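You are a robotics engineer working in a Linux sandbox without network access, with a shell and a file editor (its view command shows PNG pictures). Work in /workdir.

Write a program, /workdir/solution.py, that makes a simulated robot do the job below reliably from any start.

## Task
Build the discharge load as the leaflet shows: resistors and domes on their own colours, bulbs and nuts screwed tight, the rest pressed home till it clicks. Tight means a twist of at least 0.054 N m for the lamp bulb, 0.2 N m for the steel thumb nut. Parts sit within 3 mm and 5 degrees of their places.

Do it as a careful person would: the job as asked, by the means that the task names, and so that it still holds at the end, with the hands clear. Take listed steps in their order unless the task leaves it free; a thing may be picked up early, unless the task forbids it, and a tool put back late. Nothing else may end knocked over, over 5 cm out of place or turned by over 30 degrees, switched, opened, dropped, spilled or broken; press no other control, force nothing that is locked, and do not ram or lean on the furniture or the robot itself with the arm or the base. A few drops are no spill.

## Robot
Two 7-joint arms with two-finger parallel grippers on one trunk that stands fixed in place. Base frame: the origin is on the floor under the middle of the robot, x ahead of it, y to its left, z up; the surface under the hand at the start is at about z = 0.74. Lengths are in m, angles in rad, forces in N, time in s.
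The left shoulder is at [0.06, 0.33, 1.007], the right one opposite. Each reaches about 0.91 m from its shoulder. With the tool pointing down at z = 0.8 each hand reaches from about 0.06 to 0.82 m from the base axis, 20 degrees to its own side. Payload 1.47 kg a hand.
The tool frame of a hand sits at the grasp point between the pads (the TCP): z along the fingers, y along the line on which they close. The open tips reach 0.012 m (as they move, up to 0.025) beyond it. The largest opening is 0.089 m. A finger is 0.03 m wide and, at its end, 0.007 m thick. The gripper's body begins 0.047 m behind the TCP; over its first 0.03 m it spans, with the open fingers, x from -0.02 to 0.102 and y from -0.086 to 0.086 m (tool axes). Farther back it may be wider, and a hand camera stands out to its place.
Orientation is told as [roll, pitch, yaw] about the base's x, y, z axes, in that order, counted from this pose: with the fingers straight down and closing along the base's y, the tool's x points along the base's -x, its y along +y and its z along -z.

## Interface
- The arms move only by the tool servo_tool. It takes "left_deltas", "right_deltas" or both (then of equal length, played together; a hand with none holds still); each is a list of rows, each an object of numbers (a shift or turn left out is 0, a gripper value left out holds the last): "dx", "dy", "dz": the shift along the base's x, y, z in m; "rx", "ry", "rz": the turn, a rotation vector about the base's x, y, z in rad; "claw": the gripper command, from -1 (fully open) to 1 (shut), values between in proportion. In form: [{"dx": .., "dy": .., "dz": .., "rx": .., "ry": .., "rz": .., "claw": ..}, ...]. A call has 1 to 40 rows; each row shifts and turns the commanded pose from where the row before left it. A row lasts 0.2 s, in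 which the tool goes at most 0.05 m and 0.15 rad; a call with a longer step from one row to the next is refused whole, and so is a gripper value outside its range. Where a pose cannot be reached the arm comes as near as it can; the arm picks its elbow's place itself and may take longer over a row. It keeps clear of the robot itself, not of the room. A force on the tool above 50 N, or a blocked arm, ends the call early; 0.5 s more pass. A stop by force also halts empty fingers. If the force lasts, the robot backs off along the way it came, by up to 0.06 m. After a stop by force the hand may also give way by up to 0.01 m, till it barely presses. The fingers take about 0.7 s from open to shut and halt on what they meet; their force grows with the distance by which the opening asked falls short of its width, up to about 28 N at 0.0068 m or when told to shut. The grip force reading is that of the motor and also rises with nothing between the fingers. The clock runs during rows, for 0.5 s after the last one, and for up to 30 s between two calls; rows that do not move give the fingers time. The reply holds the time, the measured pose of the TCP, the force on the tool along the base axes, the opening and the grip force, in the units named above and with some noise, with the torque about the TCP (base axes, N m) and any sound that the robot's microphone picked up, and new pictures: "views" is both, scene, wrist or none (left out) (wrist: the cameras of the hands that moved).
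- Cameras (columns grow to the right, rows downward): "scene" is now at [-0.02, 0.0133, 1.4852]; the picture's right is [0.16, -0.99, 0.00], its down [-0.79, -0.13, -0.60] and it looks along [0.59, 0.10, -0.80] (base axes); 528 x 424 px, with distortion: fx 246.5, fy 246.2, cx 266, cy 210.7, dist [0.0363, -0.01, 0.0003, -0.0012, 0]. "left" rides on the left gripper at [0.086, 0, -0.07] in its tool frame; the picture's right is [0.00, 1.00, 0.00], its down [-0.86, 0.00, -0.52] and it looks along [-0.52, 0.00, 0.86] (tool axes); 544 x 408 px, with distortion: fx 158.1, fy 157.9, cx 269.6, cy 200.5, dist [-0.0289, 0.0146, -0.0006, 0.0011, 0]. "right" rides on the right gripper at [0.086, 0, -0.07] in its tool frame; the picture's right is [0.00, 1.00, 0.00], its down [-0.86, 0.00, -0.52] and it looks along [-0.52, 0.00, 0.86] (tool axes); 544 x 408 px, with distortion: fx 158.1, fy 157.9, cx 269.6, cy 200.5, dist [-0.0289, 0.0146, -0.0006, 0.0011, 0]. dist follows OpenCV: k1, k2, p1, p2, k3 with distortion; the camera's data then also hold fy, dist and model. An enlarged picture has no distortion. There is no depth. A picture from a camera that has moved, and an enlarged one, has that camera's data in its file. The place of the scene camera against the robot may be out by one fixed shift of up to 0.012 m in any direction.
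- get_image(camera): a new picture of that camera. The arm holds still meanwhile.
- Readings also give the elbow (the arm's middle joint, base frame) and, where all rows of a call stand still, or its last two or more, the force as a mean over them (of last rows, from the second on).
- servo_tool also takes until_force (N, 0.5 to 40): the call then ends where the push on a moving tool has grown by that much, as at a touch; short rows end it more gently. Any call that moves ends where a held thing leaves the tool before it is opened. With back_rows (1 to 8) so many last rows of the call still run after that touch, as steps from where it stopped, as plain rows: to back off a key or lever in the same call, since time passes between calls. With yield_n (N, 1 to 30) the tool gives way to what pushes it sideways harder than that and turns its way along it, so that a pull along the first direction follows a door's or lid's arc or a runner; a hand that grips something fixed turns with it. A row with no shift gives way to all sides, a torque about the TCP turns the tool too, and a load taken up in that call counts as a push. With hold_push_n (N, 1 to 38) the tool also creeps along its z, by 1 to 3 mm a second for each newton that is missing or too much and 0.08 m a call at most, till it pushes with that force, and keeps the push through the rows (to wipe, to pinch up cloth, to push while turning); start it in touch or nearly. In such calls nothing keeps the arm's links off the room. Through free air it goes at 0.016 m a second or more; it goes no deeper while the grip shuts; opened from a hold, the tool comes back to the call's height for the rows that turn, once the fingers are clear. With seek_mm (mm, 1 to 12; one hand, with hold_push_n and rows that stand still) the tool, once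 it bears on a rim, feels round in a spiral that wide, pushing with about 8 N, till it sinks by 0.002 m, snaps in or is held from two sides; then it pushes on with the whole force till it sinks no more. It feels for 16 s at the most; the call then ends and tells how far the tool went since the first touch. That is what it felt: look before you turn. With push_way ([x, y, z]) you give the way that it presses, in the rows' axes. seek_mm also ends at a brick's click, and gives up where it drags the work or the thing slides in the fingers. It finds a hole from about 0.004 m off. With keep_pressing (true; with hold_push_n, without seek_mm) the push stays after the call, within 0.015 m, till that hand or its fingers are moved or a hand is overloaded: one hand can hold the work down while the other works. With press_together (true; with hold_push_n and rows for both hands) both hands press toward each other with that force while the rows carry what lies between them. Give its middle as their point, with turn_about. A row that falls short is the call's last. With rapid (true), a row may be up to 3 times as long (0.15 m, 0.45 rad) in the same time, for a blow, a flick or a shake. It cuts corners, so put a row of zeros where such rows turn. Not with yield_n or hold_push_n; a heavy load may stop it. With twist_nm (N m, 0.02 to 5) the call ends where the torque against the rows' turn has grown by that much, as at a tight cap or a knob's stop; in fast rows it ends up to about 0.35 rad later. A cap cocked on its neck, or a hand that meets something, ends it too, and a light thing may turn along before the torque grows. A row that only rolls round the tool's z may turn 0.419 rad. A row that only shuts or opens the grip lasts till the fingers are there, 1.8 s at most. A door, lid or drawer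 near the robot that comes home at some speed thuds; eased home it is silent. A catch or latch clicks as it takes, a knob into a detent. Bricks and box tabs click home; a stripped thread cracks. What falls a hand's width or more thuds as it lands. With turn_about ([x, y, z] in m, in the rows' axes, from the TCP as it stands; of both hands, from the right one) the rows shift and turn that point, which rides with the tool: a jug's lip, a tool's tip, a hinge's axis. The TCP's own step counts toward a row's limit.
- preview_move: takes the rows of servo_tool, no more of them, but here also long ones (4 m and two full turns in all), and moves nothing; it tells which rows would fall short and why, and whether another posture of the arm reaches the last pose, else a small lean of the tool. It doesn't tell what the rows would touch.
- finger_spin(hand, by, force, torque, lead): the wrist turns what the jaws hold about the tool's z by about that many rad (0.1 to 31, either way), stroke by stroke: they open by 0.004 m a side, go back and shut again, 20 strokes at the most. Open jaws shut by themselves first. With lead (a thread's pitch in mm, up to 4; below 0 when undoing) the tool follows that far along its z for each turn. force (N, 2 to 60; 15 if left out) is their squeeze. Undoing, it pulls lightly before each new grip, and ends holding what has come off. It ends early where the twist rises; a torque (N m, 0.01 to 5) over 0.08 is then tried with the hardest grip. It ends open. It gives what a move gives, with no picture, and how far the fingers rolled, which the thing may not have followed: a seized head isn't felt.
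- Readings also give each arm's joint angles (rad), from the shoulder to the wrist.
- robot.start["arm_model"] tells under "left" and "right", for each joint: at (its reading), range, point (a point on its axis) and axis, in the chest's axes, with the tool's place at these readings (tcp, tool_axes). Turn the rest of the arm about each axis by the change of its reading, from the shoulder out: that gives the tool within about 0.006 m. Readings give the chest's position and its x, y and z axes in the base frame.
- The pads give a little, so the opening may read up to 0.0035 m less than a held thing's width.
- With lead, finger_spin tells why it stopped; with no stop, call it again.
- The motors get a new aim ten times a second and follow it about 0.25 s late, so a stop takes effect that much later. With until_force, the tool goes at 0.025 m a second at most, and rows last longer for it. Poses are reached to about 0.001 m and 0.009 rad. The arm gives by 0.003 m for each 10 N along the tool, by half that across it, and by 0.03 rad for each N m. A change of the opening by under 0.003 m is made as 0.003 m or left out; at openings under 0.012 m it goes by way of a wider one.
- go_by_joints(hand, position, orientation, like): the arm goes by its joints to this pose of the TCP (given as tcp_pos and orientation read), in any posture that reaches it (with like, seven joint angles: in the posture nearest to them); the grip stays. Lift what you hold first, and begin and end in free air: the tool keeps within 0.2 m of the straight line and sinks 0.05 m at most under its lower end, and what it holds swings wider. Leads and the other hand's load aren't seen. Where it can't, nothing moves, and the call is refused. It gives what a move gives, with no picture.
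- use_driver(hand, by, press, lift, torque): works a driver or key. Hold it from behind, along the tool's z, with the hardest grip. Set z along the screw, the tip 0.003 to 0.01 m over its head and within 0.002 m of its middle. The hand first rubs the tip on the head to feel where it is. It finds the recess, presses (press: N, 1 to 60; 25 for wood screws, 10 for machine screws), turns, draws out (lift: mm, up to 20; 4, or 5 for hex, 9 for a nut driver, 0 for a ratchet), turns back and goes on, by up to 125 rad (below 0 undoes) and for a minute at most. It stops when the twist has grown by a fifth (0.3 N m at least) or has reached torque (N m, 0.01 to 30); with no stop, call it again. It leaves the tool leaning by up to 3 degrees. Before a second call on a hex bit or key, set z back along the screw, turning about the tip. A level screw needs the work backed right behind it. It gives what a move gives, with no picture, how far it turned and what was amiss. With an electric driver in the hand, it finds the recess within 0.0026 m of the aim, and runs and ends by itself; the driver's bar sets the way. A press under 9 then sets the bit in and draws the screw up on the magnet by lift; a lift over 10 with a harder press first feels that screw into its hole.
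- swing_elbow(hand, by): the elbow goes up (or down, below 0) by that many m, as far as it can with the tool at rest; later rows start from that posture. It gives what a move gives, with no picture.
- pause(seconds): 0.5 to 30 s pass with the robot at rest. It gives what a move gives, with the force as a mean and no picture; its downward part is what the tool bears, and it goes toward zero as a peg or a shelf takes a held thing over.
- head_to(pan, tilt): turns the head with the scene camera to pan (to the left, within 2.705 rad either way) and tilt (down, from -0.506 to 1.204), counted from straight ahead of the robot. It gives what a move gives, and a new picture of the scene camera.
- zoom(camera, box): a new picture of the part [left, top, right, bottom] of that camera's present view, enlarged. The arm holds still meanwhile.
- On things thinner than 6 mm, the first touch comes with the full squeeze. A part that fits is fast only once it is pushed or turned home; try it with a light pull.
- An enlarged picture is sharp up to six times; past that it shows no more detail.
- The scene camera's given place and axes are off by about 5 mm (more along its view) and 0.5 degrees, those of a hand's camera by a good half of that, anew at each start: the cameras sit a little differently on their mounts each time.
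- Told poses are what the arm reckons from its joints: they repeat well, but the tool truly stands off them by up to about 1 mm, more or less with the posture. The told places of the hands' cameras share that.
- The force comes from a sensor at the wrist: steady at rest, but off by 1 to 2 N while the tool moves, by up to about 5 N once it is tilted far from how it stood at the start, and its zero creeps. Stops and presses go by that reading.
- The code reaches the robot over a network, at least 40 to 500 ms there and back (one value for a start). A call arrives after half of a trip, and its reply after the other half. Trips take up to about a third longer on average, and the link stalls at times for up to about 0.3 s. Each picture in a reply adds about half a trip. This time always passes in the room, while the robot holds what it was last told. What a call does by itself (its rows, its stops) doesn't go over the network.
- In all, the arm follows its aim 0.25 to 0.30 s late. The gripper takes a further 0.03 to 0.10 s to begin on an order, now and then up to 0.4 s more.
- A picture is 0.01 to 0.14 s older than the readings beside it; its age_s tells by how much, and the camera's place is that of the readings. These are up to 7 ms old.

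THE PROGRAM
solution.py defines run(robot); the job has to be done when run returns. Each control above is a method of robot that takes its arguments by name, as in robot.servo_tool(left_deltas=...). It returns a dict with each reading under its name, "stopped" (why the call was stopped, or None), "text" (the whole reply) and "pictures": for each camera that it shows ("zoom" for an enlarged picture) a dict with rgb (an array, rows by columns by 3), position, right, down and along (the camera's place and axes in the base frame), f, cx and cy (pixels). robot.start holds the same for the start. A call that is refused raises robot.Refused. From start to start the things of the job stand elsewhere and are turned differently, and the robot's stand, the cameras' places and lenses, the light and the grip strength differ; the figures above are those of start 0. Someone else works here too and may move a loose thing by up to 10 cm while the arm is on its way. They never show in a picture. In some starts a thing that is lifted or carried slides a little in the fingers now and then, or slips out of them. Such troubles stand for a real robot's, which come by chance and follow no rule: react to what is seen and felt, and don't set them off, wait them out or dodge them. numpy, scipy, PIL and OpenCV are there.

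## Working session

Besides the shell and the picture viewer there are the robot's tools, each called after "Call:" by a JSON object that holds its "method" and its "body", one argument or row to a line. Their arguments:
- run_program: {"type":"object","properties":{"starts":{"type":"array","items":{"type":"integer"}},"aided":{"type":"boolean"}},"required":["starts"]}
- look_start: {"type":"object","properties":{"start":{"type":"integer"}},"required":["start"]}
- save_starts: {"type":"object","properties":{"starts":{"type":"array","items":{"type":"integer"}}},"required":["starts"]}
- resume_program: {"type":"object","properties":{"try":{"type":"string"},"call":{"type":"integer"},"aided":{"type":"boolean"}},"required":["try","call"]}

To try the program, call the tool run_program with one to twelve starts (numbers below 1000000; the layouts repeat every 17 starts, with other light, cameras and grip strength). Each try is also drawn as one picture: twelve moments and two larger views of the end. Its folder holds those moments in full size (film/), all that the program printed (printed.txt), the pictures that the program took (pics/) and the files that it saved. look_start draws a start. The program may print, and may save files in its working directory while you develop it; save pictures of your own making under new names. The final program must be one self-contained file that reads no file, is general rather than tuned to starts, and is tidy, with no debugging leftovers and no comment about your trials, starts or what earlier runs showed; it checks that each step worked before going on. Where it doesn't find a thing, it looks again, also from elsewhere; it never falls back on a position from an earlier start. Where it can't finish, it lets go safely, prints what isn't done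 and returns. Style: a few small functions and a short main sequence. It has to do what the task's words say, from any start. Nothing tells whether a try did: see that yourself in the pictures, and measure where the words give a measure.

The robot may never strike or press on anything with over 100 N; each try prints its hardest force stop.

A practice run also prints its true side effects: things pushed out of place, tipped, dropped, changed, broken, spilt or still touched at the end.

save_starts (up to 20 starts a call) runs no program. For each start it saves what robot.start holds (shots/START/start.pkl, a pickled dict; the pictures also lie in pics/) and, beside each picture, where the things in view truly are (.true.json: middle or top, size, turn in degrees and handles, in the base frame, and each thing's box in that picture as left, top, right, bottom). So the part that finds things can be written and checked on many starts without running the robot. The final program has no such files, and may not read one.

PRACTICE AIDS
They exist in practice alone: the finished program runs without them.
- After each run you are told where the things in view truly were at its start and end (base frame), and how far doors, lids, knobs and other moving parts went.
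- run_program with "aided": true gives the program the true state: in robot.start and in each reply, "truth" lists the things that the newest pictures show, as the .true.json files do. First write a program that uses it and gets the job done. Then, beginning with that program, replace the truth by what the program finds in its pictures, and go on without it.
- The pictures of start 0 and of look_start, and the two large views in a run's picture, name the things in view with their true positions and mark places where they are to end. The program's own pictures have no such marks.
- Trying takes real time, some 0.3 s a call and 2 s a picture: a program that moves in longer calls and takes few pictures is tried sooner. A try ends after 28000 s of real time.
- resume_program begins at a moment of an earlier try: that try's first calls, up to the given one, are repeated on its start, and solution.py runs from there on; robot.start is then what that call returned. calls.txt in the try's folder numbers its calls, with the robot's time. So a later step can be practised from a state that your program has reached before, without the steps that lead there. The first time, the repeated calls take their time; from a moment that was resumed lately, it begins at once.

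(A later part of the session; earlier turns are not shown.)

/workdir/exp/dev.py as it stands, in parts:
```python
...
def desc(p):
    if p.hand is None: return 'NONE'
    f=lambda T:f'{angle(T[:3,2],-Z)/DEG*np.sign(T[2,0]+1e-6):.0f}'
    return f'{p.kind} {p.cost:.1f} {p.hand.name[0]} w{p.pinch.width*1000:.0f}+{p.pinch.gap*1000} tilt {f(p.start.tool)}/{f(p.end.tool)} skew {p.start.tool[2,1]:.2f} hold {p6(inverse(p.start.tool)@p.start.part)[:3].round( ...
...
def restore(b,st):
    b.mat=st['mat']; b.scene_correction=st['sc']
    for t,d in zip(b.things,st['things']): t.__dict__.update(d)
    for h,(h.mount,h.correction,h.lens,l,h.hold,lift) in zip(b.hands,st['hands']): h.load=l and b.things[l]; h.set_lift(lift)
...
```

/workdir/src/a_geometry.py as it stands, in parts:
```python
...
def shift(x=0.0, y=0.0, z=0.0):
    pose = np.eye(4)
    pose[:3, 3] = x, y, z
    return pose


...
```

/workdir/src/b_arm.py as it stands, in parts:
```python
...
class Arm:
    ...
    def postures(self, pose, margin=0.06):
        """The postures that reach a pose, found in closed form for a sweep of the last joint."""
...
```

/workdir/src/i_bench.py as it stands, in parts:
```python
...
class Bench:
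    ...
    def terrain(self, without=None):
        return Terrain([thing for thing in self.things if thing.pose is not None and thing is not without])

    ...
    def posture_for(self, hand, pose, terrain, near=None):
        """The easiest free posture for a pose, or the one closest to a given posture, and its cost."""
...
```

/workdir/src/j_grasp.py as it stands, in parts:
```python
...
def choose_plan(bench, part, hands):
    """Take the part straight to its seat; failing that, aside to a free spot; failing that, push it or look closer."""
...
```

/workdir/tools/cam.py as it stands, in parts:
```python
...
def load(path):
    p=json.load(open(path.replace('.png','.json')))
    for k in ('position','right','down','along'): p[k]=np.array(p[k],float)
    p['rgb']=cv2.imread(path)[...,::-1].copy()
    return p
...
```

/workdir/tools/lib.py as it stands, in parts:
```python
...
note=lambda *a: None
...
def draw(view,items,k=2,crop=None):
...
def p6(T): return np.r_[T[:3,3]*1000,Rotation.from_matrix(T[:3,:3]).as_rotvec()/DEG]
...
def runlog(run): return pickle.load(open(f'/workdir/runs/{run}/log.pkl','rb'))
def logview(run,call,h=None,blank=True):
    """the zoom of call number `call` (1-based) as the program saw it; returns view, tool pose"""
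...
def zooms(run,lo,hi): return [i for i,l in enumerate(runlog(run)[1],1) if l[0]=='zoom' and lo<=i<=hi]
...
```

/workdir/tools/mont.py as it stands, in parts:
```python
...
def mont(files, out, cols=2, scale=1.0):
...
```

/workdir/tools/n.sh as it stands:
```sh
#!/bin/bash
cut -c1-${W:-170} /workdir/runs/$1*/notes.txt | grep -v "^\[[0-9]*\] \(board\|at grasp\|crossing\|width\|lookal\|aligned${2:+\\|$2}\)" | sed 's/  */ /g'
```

```bash
cd /workdir && cat tools/lib.py tools/mont.py tools/raw.py; ls runs/019_start52/pics | head -80 | tr '\n' ' '; grep -n "^\[1[678][0-9]\]" runs/019_start52/notes.txt | cut -c1-200; W=150 tools/n.sh 019_start51 "inhand\|touch\|above\|spin\|stopped\|heard\|press\|inspect\|refined" | sed -n '20,200p'
```

```text
import sys,glob,pickle,time
sys.path.insert(0,'/workdir/tools')
for f in sorted(glob.glob('/workdir/src/*.py')): exec(compile(open(f).read(),f,'exec'))
exec(open('/workdir/exp/dev.py').read())
note=lambda *a: None
from cam import load
from mont import mont
np.set_printoptions(precision=2,suppress=True,linewidth=200)
def draw(view,items,k=2,crop=None):
    im=cv2.resize(np.clip(view.rgb,0,255).astype(np.uint8)[...,::-1],None,fx=k,fy=k,interpolation=cv2.INTER_CUBIC); allp=[]
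    for shape,pose in items:
        p,n=view.outline(shape,pose); uv=(view.project(apply(pose,p))+0.5)*k-0.5; allp.append(uv)
        for a in uv: cv2.circle(im,(int(a[0]*16),int(a[1]*16)),12,(255,0,255),-1,cv2.LINE_AA,4)
    if crop:
        a=np.concatenate(allp); c=(a.min(0)+a.max(0))/2 if len(a) else view.size*k/2
        im=cv2.getRectSubPix(im,crop,(float(round(c[0])),float(round(c[1]))))
    return im
def vf(f):
    p=load(f); return view_of(p,camera_pose(p))
def pv(run,n): return vf(glob.glob(f'/workdir/runs/{run}/pics/{n:03d}_*.png')[0])
def p6(T): return np.r_[T[:3,3]*1000,Rotation.from_matrix(T[:3,:3]).as_rotvec()/DEG]
import functools as _ft
@_ft.cache
def runlog(run): return pickle.load(open(f'/workdir/runs/{run}/log.pkl','rb'))
def logview(run,call,h=None,blank=True):
    """the zoom of call number `call` (1-based) as the program saw it; returns view, tool pose"""
    s,L=runlog(run); zs=[i for i,l in enumerate(L,1) if l[0]=='zoom' and l[2]]; call=max(i for i in zs if i<=call)
    f=sorted(glob.glob(f'/workdir/runs/{run}/pics/*_zoom.png'),key=lambda f:int(f.split('/')[-1].split('_')[0]))[-len(zs):][zs.index(call)]
    st=pickle.load(open(sorted(glob.glob(f'/workdir/runs/{run}/state*.pkl'))[0],'rb'))
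    cam=L[call-1][1]['camera']; p=dict(L[call-1][2]['pictures']['zoom'],rgb=load(f)['rgb'])
    if cam=='scene': return view_of(p,camera_pose(p)@st['sc']),None
    H=st['hands'][cam=='right']; lift=shift(z=H[5] if len(H)>5 else 0)
    v=view_of(p,lift@camera_pose(p)@H[1]); r=L[call-2][2]
    T=lift@shift(*r[cam+'_tcp_pos'])@turn(Rotation.from_euler('xyz',r[cam+'_orientation']).as_rotvec())@DOWN
    for _,c in hand_solids(r[cam+'_width'])[:9]: v.blank(apply(T,c*MM),1+int(v.focal*0.012))
    return v,T
def zooms(run,lo,hi): return [i for i,l in enumerate(runlog(run)[1],1) if l[0]=='zoom' and lo<=i<=hi]
def T6(*v): return shift(*np.array(v[:3])*MM)@turn(np.array(v[3:])*DEG)
import sys, os, cv2, numpy as np
def mont(files, out, cols=2, scale=1.0):
    if os.path.exists(out): os.remove(out)
    ims=[cv2.imread(f) if isinstance(f,str) else np.ascontiguousarray(f) for f in files]
    ims=[cv2.resize(i,None,fx=scale,fy=scale,interpolation=cv2.INTER_CUBIC if scale>1 else cv2.INTER_AREA) for i in ims]
    for f,i in zip(files,ims):
        if isinstance(f,str): cv2.putText(i,os.path.basename(f)[:-4],(3,12),0,0.42,(0,255,255),1)
    h=max(i.shape[0] for i in ims); w=max(i.shape[1] for i in ims)
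    rows=(len(ims)+cols-1)//cols
    M=np.zeros((rows*h,cols*w,3),np.uint8)
    for k,i in enumerate(ims):
        M[(k//cols)*h:(k//cols)*h+i.shape[0],(k%cols)*w:(k%cols)*w+i.shape[1]]=i
    cv2.imwrite(out,M)
if __name__=='__main__':
    mont(sys.argv[4:],sys.argv[1],int(sys.argv[2]),float(sys.argv[3]))
import pickle,sys
s,L=pickle.load(open(f'/workdir/runs/{sys.argv[1]}/log.pkl','rb')); h=sys.argv[2]
for i in map(int,sys.argv[3:]):
    n,kw,r,t=L[i-1]
    print(i,n,{k:((len(v),{a:round(b,4) for a,b in v[0].items() if abs(b)>5e-5}) if 'deltas' in k else v) for k,v in kw.items() if k not in('like','position','orientation')},{k.replace(h+'_',''):v for k,v in r.items() if (k.startswith(h) or k not in s and '_mean' not in k) and 'joint' not in k and 'elbow' not in k and 'so far' not in k},r.get('stopped'))
000_left.json 000_left.png 000_right.json 000_right.png 000_scene.json 000_scene.png 001_left.json 001_left.png 002_right.json 002_right.png 007_scene.json 007_scene.png 008_zoom.json 008_zoom.png 009_zoom.json 009_zoom.png 010_zoom.json 010_zoom.png 011_zoom.json 011_zoom.png 012_zoom.json 012_zoom.png 013_zoom.json 013_zoom.png 014_zoom.json 014_zoom.png 019_zoom.json 019_zoom.png 024_zoom.json 024_zoom.png 028_zoom.json 028_zoom.png 032_zoom.json 032_zoom.png 036_zoom.json 036_zoom.png 044_zoom.json 044_zoom.png 049_zoom.json 049_zoom.png 052_zoom.json 052_zoom.png 056_zoom.json 056_zoom.png 061_zoom.json 061_zoom.png 064_scene.json 064_scene.png 065_zoom.json 065_zoom.png 066_zoom.json 066_zoom.png 067_zoom.json 067_zoom.png 068_zoom.json 068_zoom.png 069_zoom.json 069_zoom.png 070_zoom.json 070_zoom.png 071_zoom.json 071_zoom.png 077_zoom.json 077_zoom.png 080_zoom.json 080_zoom.png 083_zoom.json 083_zoom.png 085_zoom.json 085_zoom.png 096_zoom.json 096_zoom.png 100_zoom.json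 100_zoom.png 110_zoom.json 110_zoom.png 117_zoom.json 117_zoom.png 120_zoom.json 120_zoom.png 69:[168] crossing [ 0.5229 -0.3614  0.751 ] 0.0
70:[173] crossing [ 0.5318 -0.3583  0.8422] 0.025
71:[173] plan bulb seat 4.6 r w22+3.0 tilt -30/60 skew 0.00 hold [-4.  0. 27.]
72:[181] crossing [ 0.5366 -0.3647  0.751 ] 0.0
73:[181] plan bulb aside 6.6 r w52+3.0 tilt 0/0 skew 0.00 hold [-12.   0.  21.]
74:[187] TROUBLE it is no longer where it was
75:[187] ===== bulb 4
76:[187] plan bulb aside 1.7 r w22+3.0 tilt -15/-15 skew -0.00 hold [ 9.  0. 18.]
[243] plan fuse seat 3.3 r w51+3.0 tilt 1/0 skew -0.01 hold [ 8. 0. 21.]
[254] plan fuse seat 3.3 r w51+3.0 tilt 1/0 skew -0.01 hold [ 8. -0. 21.]
[275] ===== fuse 6
[275] plan fuse seat 3.7 r w51+3.0 tilt 1/0 skew 0.02 hold [12. 0. 21.]
[288] plan fuse seat 3.3 r w51+3.0 tilt 0/0 skew -0.01 hold [ 8. 0. 21.]
[310] top press [-0.4 0.3 -1.5 0.6 -1.6 -0.1] [-0.9 -0.7 2.1] [-0.03 -0.01 0. ] 0.0 | heard=snap
[314] ===== bulb 4
[314] plan bulb seat 4.2 r w22+3.0 tilt -45/45 skew 0.00 hold [ 1. -0. 27.]
[315] NO WAY inf [335.9 143.4 871.1 35.2 131.2 -14.6]
[326] plan bulb seat 4.2 r w22+3.0 tilt -45/45 skew -0.00 hold [ 1. -0. 27.]
[361] ===== relay 7
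[361] plan relay aside 1.3 l w28+3.0 tilt 16/16 skew -0.01 hold [-6. -0. 25.]
[372] plan relay aside 0.8 l w28+3.0 tilt 15/15 skew 0.02 hold [-6. -0. 17.]
[375] aside [(np.float64(3.3), [430.0, -50.0]), (np.float64(3.4), [430.0, 80.0]), (25, [330.0, -230.0])]
[382] ===== link plug 8
[382] plan link plug seat 5.5 l w32+3.0 tilt -23/68 skew -0.01 hold [-11. 0. 31.]
[383] NO WAY inf [ 515.1 -105. 870.4 -171.9 22.2 34.3]
[393] plan link plug seat 5.5 l w32+3.0 tilt -22/68 skew -0.00 hold [-11. -0. 31.]
[398] TROUBLE it slipped from the fingers
[398] ===== link plug 9
[398] plan link plug seat 4.9 l w32+3.0 tilt -40/53 skew 0.01 hold [-2. -0. 34.]
[399] NO WAY inf [248. -71.6 871. -67.6 126.1 25.1]
[409] plan link plug seat 4.4 l w32+3.0 tilt -44/45 skew 0.00 hold [ 2. -0. 32.]
[434] top press [ -0.3 0.9 -0. -1.5 0.8 180. ] [-1.2 1.4 2.8] [0.07 0.04 0.02] 0.0136 | heard=snap
[438] ===== relay 7
[438] plan relay seat 3.5 l w28+3.0 tilt -47/45 skew 0.00 hold [-4. 0. 32.]
[452] plan relay seat 3.8 l w28+3.0 tilt 49/-45 skew 0.01 hold [ 0. -0. 34.]
[461] plan relay seat 3.5 l w28+3.0 tilt -47/45 skew -0.02 hold [-4. 0. 32.]
[470] plan relay seat 3.6 l w28+3.0 tilt -47/45 skew -0.01 hold [-4. -0. 34.]
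[486] seek [-0.9 1.4 6. -2.1 -1.1 -1.8] [-1. 0.1 0.9] [0.02 0.01 0.19] 0.028 | first touch=[-0.0011, 0.002, -0.0042]
[499] top press [ 0.6 -2.3 0.5 0.3 -1.5 0.2] [1.2 0.5 1.8] [-0.03 -0.03 0.01] 0.0124 | heard=snap
[503] ===== link plug 8
[503] plan link plug seat 6.9 r w32+3.0 tilt 68/-23 skew 0.00 hold [-5. 0. 36.]
[517] plan link plug aside 1.4 r w32+3.0 tilt -5/-5 skew -0.05 hold [20. 0. 20.]
[528] aside [(np.float64(6.3), [420.0, -50.0]), (np.float64(6.0), [430.0, 20.0]), (np.float64(6.8), [410.0, -120.0]), (np.float64(11.4), [350.0, -50.0
[533] ===== link plug 8
[533] plan link plug seat 6.0 r w32+3.0 tilt 67/-22 skew 0.00 hold [-9. 0. 29.]
[534] NO WAY inf [327.6 6.9 865.8 149.6 -0.1 100. ]
[546] plan link plug seat 6.3 r w32+3.0 tilt 68/-22 skew -0.01 hold [-9. -0. 30.]
[550] NO WAY inf [611.6 -13.9 807.9 176.5 0.5 -35.1]
[550] aside [(np.float64(5.7), [430.0, 20.0]), (np.float64(6.8), [410.0, -120.0]), (np.float64(6.1), [420.0, -50.0]), (np.float64(5.9), [360.0, 20.0])
[556] TROUBLE the right arm has no free way
[556] ===== link plug 8
[556] plan link plug seat 5.7 r w32+3.0 tilt 68/-22 skew -0.00 hold [-9. 0. 29.]
[557] NO WAY inf [332.3 52.7 865.8 132.8 -35.4 88.7]
[567] plan link plug seat 6.0 r w32+3.0 tilt 68/-22 skew -0.00 hold [-9. -0. 30.]
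[571] NO WAY inf [611.6 -13.9 807.9 176.5 0.5 -35.1]
[571] aside [(np.float64(5.7), [430.0, 20.0]), (np.float64(6.8), [410.0, -120.0]), (np.float64(6.1), [420.0, -50.0]), (np.float64(5.9), [360.0, 20.0])
[575] TROUBLE the right arm has no free way
[575] ===== link plug 8
[575] plan link plug seat 5.7 r w32+3.0 tilt 68/-22 skew 0.00 hold [-9. 0. 29.]
[576] NO WAY inf [332.8 52.8 865.8 132.6 -35.7 88.6]
[586] plan link plug push 5.8 r w0+0.0 tilt 0/0 skew 0.00 hold [ 0. -10. 21.] stroke [-20.8 34.1 0. ]
[593] plan link plug seat 5.7 r w32+3.0 tilt 67/-22 skew -0.01 hold [-9. 0. 29.]
[600] plan link plug push 5.8 r w0+0.0 tilt 0/0 skew 0.00 hold [ 0. -10. 21.] stroke [-20.9 34.1 0. ]
[607] plan link plug seat 5.7 r w32+3.0 tilt 67/-22 skew -0.00 hold [-9. 0. 29.]
[614] plan link plug seat 5.9 r w32+3.0 tilt 68/-22 skew -0.01 hold [-9. -0. 30.]
[618] NO WAY inf [611.6 -13.9 807.9 176.5 0.5 -35.1]
[618] aside [(np.float64(5.7), [430.0, 20.0]), (np.float64(6.8), [410.0, -120.0]), (np.float64(6.1), [420.0, -50.0]), (np.float64(5.9), [360.0, 20.0])
[622] TROUBLE the right arm has no free way
[622] ===== link plug 8
[622] plan link plug push 5.5 r w0+0.0 tilt 0/0 skew 0.00 hold [-18. 0. 21.] stroke [-20.8 -34.1 0. ]
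[635] plan link plug push 5.5 r w0+0.0 tilt 0/0 skew 0.00 hold [-18. 0. 21.] stroke [-21. -34. 0.]
[639] ===== link plug 8
[639] plan link plug seat 5.6 r w32+3.0 tilt 68/-22 skew -0.00 hold [-9. 0. 29.]
[647] plan link plug seat 5.6 r w32+3.0 tilt 68/-22 skew 0.00 hold [-9. 0. 29.]
[652] plan link plug seat 5.9 r w32+3.0 tilt 68/-22 skew 0.00 hold [-9. 0. 30.]
[656] NO WAY inf [611.6 -13.9 807.9 176.5 0.5 -35.1]
[656] aside [(np.float64(5.7), [430.0, 20.0]), (np.float64(6.1), [420.0, -50.0]), (np.float64(6.8), [410.0, -120.0]), (np.float64(5.9), [360.0, 20.0])
[660] TROUBLE the right arm has no free way
[660] ===== link plug 8
[660] plan link plug seat 5.6 r w32+3.0 tilt 68/-22 skew 0.00 hold [-9. 0. 29.]
[671] plan link plug seat 5.6 r w32+3.0 tilt 67/-22 skew -0.00 hold [-9. 0. 29.]
[675] NO WAY inf [611. -13.9 806.5 176.5 0.5 -35.1]
[675] aside [(np.float64(5.7), [430.0, 20.0]), (np.float64(6.1), [420.0, -50.0]), (np.float64(6.8), [410.0, -120.0]), (np.float64(5.9), [360.0, 20.0])
[679] TROUBLE the right arm has no free way
[681] real time 978.4078 in calls 742.7964
```

```bash
cd /workdir && cat > tmp/v1.py <<'E'
exec(open('tools/lib.py').read())
run=sys.argv[1]
ims=[draw(logview(run,c)[0],[],1) for c in zooms(run,int(sys.argv[2]),int(sys.argv[3]))]
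print(zooms(run,int(sys.argv[2]),int(sys.argv[3])))
mont(ims,'tmp/a.png',3)
E
python tmp/v1.py 019_start52 160 188
```

```text
[166, 168, 171, 173, 179, 181, 187]
```

View /workdir/tmp/a.png

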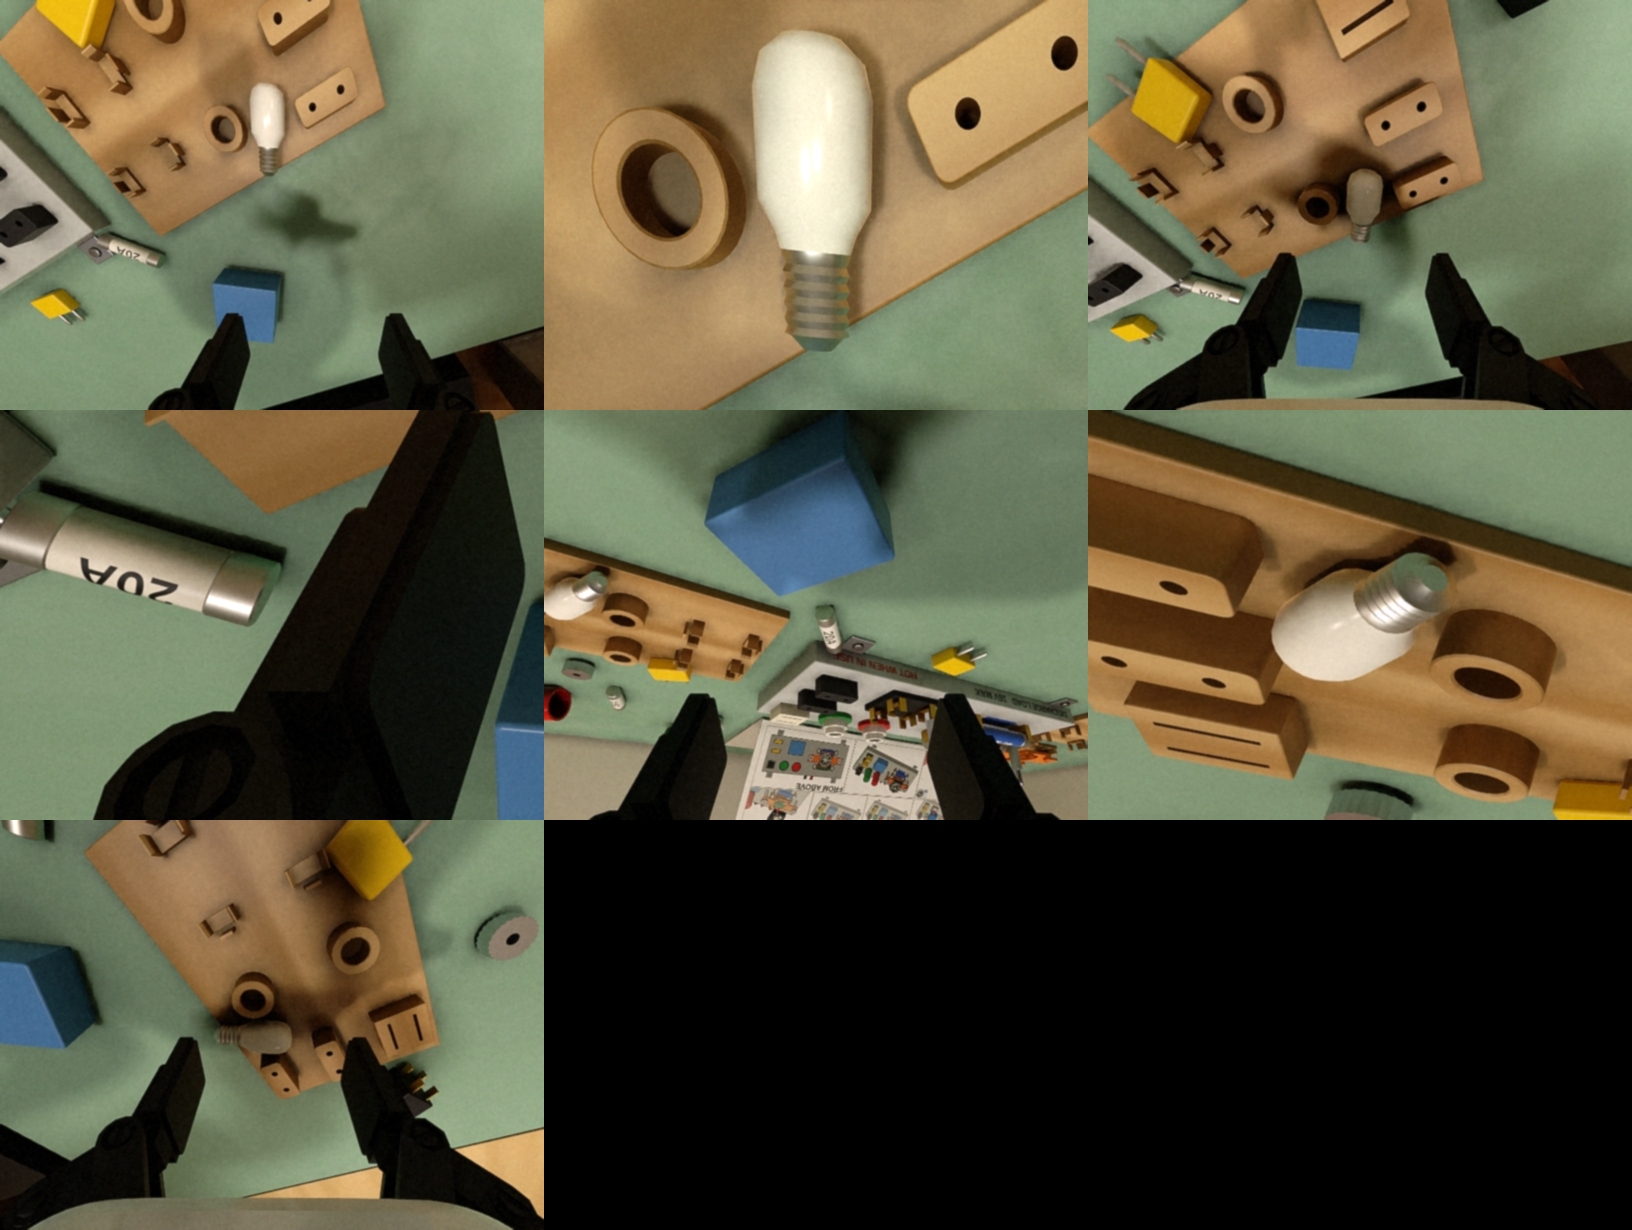

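```bash
cd /workdir && cat tools/cases.py tmp/det.py tmp/pl.py tools/fake.py; cat > tmp/s1.py <<'E'
exec(open('tools/lib.py').read())
import re
for f in sorted(glob.glob('runs/*/notes.txt')):
    run=f.split('/')[1]; t=open(f).read()
    n=len(re.findall(r'\] width',t)); out=[]
    for m in re.finditer(r'\[(\d+)\] TROUBLE.*slipped',t):
        c=int(m[1]); L=runlog(run)[1]; name=re.findall(r'===== (.*)',t[:m.start()])[-1]; w=int(re.findall(r'\[(\d+)\] width',t[:m.start()])[-1])
        out.append((name,c-w,round(L[c-2][2]['time_s']-L[w-1][2]['time_s'],1),round(L[c-1][2]['time_s']-L[w-1][2]['time_s'],1),L[c-1][0]))
    if n: print(run,n,out)
E
python tmp/s1.py
```

```text
import sys,re; sys.path.insert(0,'/workdir/tools')
from ba import *
def cases(name,runs):
    out=[]
    for run in runs:
        for l in open(f'/workdir/runs/{run}/notes.txt'):
            m=re.match(r'\[(\d+)\] refined (.*?) \[(.*?)\]',l)
            if m and m[2].endswith(name):
                c=int(m[1]); z=zooms(run,c-9,c)
                if len(z)>=4: out.append(([logview(run,z[-3])[0],logview(run,z[-1])[0]],T6(*map(float,m[3].split()))))
    return out
PARTS={p.name:p for s in leaflet_steps() for p in s}
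exec(open('/workdir/tools/lib.py').read())
import json
def runs(): return [(i,f'004_start{i}' if i<9 else f'007_start{i+17}') for i in range(17)]
sel=[int(a) for a in sys.argv[1:]]
for i,run in runs():
    if sel and i not in sel: continue
    class R:
        start=pickle.load(open(f'/workdir/shots/{i}/start.pkl','rb'))
        def get_image(camera): return R.start
    b=Bench(R); t0=time.time(); views=[vf(f) for f in sorted(glob.glob(f'/workdir/runs/{run}/pics/*_zoom.png'))]
    b.find_fixtures(views); t1=time.time(); v=b.take_stock(views,*b.mat,MM)
    tr=json.load(open(f'/workdir/shots/{i}/pics/000_scene.true.json'))['things']; out=[]
    for th in b.things:
        if th.pose is None: out.append(f'{th.name}:NONE'); continue
        w=th.name.split()
        d=min([np.linalg.norm(np.array(t['centre'][:2])-th.pose[:2,3]) for t in tr if t['name'].endswith(w[-1]) and w[0] in t['name']] or [0])
        if d>0.052 or th.score<0.45: out.append(f"{th.name}:{th.score:.2f}"+(f'(!!{d*1000:.0f})' if d>0.052 else ''))
    print(i,f'{t1-t0:.1f}s {time.time()-t1:.0f}s',b.mat[:,1],p6(inverse(b.board.pose)@b.leaflet.pose)[[0,1,5]],' '.join(out),flush=True)
    v.rgb[v.open==0]*=0.5; v.open[:]=1; v.screens=[]
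    cv2.imwrite(f'/workdir/tmp/det{i}.png',draw(v,[(t.shape,t.pose) for t in b.things if t.pose is not None],1))

exec(open('/workdir/tools/fake.py').read())
for i in map(int,sys.argv[1:]):
    b=bench(i); out=[]; t0=time.time(); n=0
    for part in b.parts:
        t=time.time(); seat=b.board.pose@part.seat
        try: p=choose_plan(b,part,b.hands)
        except Trouble: p=NO_PLAN
        n+=p.kind!='seat'
        if p.cost>6: print(i,part.name,part.pose[:3,3],desc(p),f'{time.time()-t:.0f}s',flush=True)
        part.pose=seat
    print(i,'total',round(time.time()-t0),'indirect',n)
exec(open('/workdir/tools/lib.py').read())
import json
class R:
    def __init__(s,i): s.start=pickle.load(open(f'/workdir/shots/{i}/start.pkl','rb'))
    def get_image(s,camera): return s.start
def truth(i): return json.load(open(f'/workdir/shots/{i%17}/pics/000_scene.true.json'))['things']
def match(th,tr):
    w=th.name.split(); c=[np.array(t['centre']) for t in tr if t['name'].endswith(w[-1]) and w[0] in t['name']]
    return min(c,key=lambda c:np.linalg.norm(c[:2]-th.pose[:2,3])) if c and th.pose is not None else None
def bench(i):
    b=Bench(R(i)); b.mat,poses=pickle.load(open(f'/workdir/tmp/lay{i}.pkl','rb')); tr=truth(i)
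    for t,p in zip(b.things,poses): t.pose=p
    P=[(t.pose[:2,3],match(t,tr)[:2]) for t in b.parts if match(t,tr) is not None and 'bridge' not in t.name]
    A=np.linalg.lstsq(np.array([[*a,1] for a,_ in P]),np.array([c for _,c in P]),rcond=None)[0]
    for t in b.things:
        if t.pose is None: continue
        t.pose=t.levelled(t.pose); m=match(t,tr)
        t.pose[:2,3]=np.r_[t.pose[:2,3],1]@A
        if m is not None and np.linalg.norm(m[:2]-t.pose[:2,3])<0.04: t.pose[:3,3]=m
    b.mat[1,1]=(np.r_[0.55,b.mat[1,1],1]@A)[1]
    for h in b.hands: h.pose=PARKED[h.name]
    for h in b.hands*2: h.posture=b.posture_for(h,h.pose,b.terrain())[1]
    return b
008_start17 3 []
009_start17 9 []
010_start34 9 [('blue resistor 2', 2, 1.6, 3.4, 'go_by_joints'), ('blue resistor 2', 1, 0.0, 1.9, 'servo_tool')]
010_start39 9 []
010_start42 2 []
012_start51 13 [('relay 7', 22, 37.2, 38.7, 'go_by_joints')]
012_start58 11 []
013_start51 1 []
014_start51 1 []
015_start51 10 []
015_start58 5 []
016_start51 3 []
016_start58 6 []
018_start52 6 []
018_start53 5 []
019_start51 18 [('link plug 8', 2, 1.7, 3.3, 'go_by_joints')]
019_start52 7 []
```

```bash
cd /workdir && cat > tools/at.py <<'E'
exec(open('/workdir/tools/lib.py').read())
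def bench_at(run,call):
    """bench restored from the last state saved at or before call, hands as at call"""
    s,L=runlog(run)
    class R:
        start=s
        def get_image(camera): return s
    b=Bench(R); f=[f for f in sorted(glob.glob(f'/workdir/runs/{run}/state*.pkl')) if int(f[-8:-4])<=call][-1]
    restore(b,pickle.load(open(f,'rb')))
    r=[l[2] for l in L[:call] if 'left_tcp_pos' in l[2]][-1]
    for h in b.hands: h.note(r)
    return b
E
cat > tmp/n1.py <<'E'
exec(open('tools/at.py').read())
b=bench_at('019_start51',546); h=b.hands[1]; part=b.parts[8]; T=b.terrain(part)
p=choose_plan(b,part,[h]); print(desc(p),p6(p.end.tool),p.end.posture); print(h.arm.limits.T)
for z in (0,.02,.04,.06,.08,.1): print(z,b.posture_for(h,shift(z=z)@p.end.tool,T),len(h.arm.postures(shift(z=z)@p.end.tool)), b.posture_for(h,shift(z=z)@p.end.tool,T,p.end.posture)[0])
print(desc(choose_plan(b,part,b.hands[:1])))
E
python tmp/n1.py
```

```text
seat 6.0 r w32+3.0 tilt 67/-22 skew 0.00 hold [-9.  0. 29.] [611.   -13.86 806.52 176.48   0.47 -35.1 ] [0.42 1.11 0.1  0.78 0.09 1.61 0.47]
[[-3.05 -2.02 -3.05 -0.05 -3.05 -1.66 -3.05]
 [ 3.05  2.06  3.05  3.16  3.05  3.11  3.05]]
0 (inf, None) 0 inf
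0.02 (inf, None) 0 inf
0.04 (inf, None) 0 inf
0.06 (inf, None) 0 inf
0.08 (inf, None) 0 inf
0.1 (inf, None) 0 infTraceback (most recent call last):
  File "/workdir/tmp/n1.py", line 5, in <module>
    print(desc(choose_plan(b,part,b.hands[:1])))
               ~~~~~~~~~~~^^^^^^^^^^^^^^^^^^^^
  File "/workdir/src/j_grasp.py", line 141, in choose_plan
    raise Trouble("it is out of reach")
Trouble: it is out of reach
```

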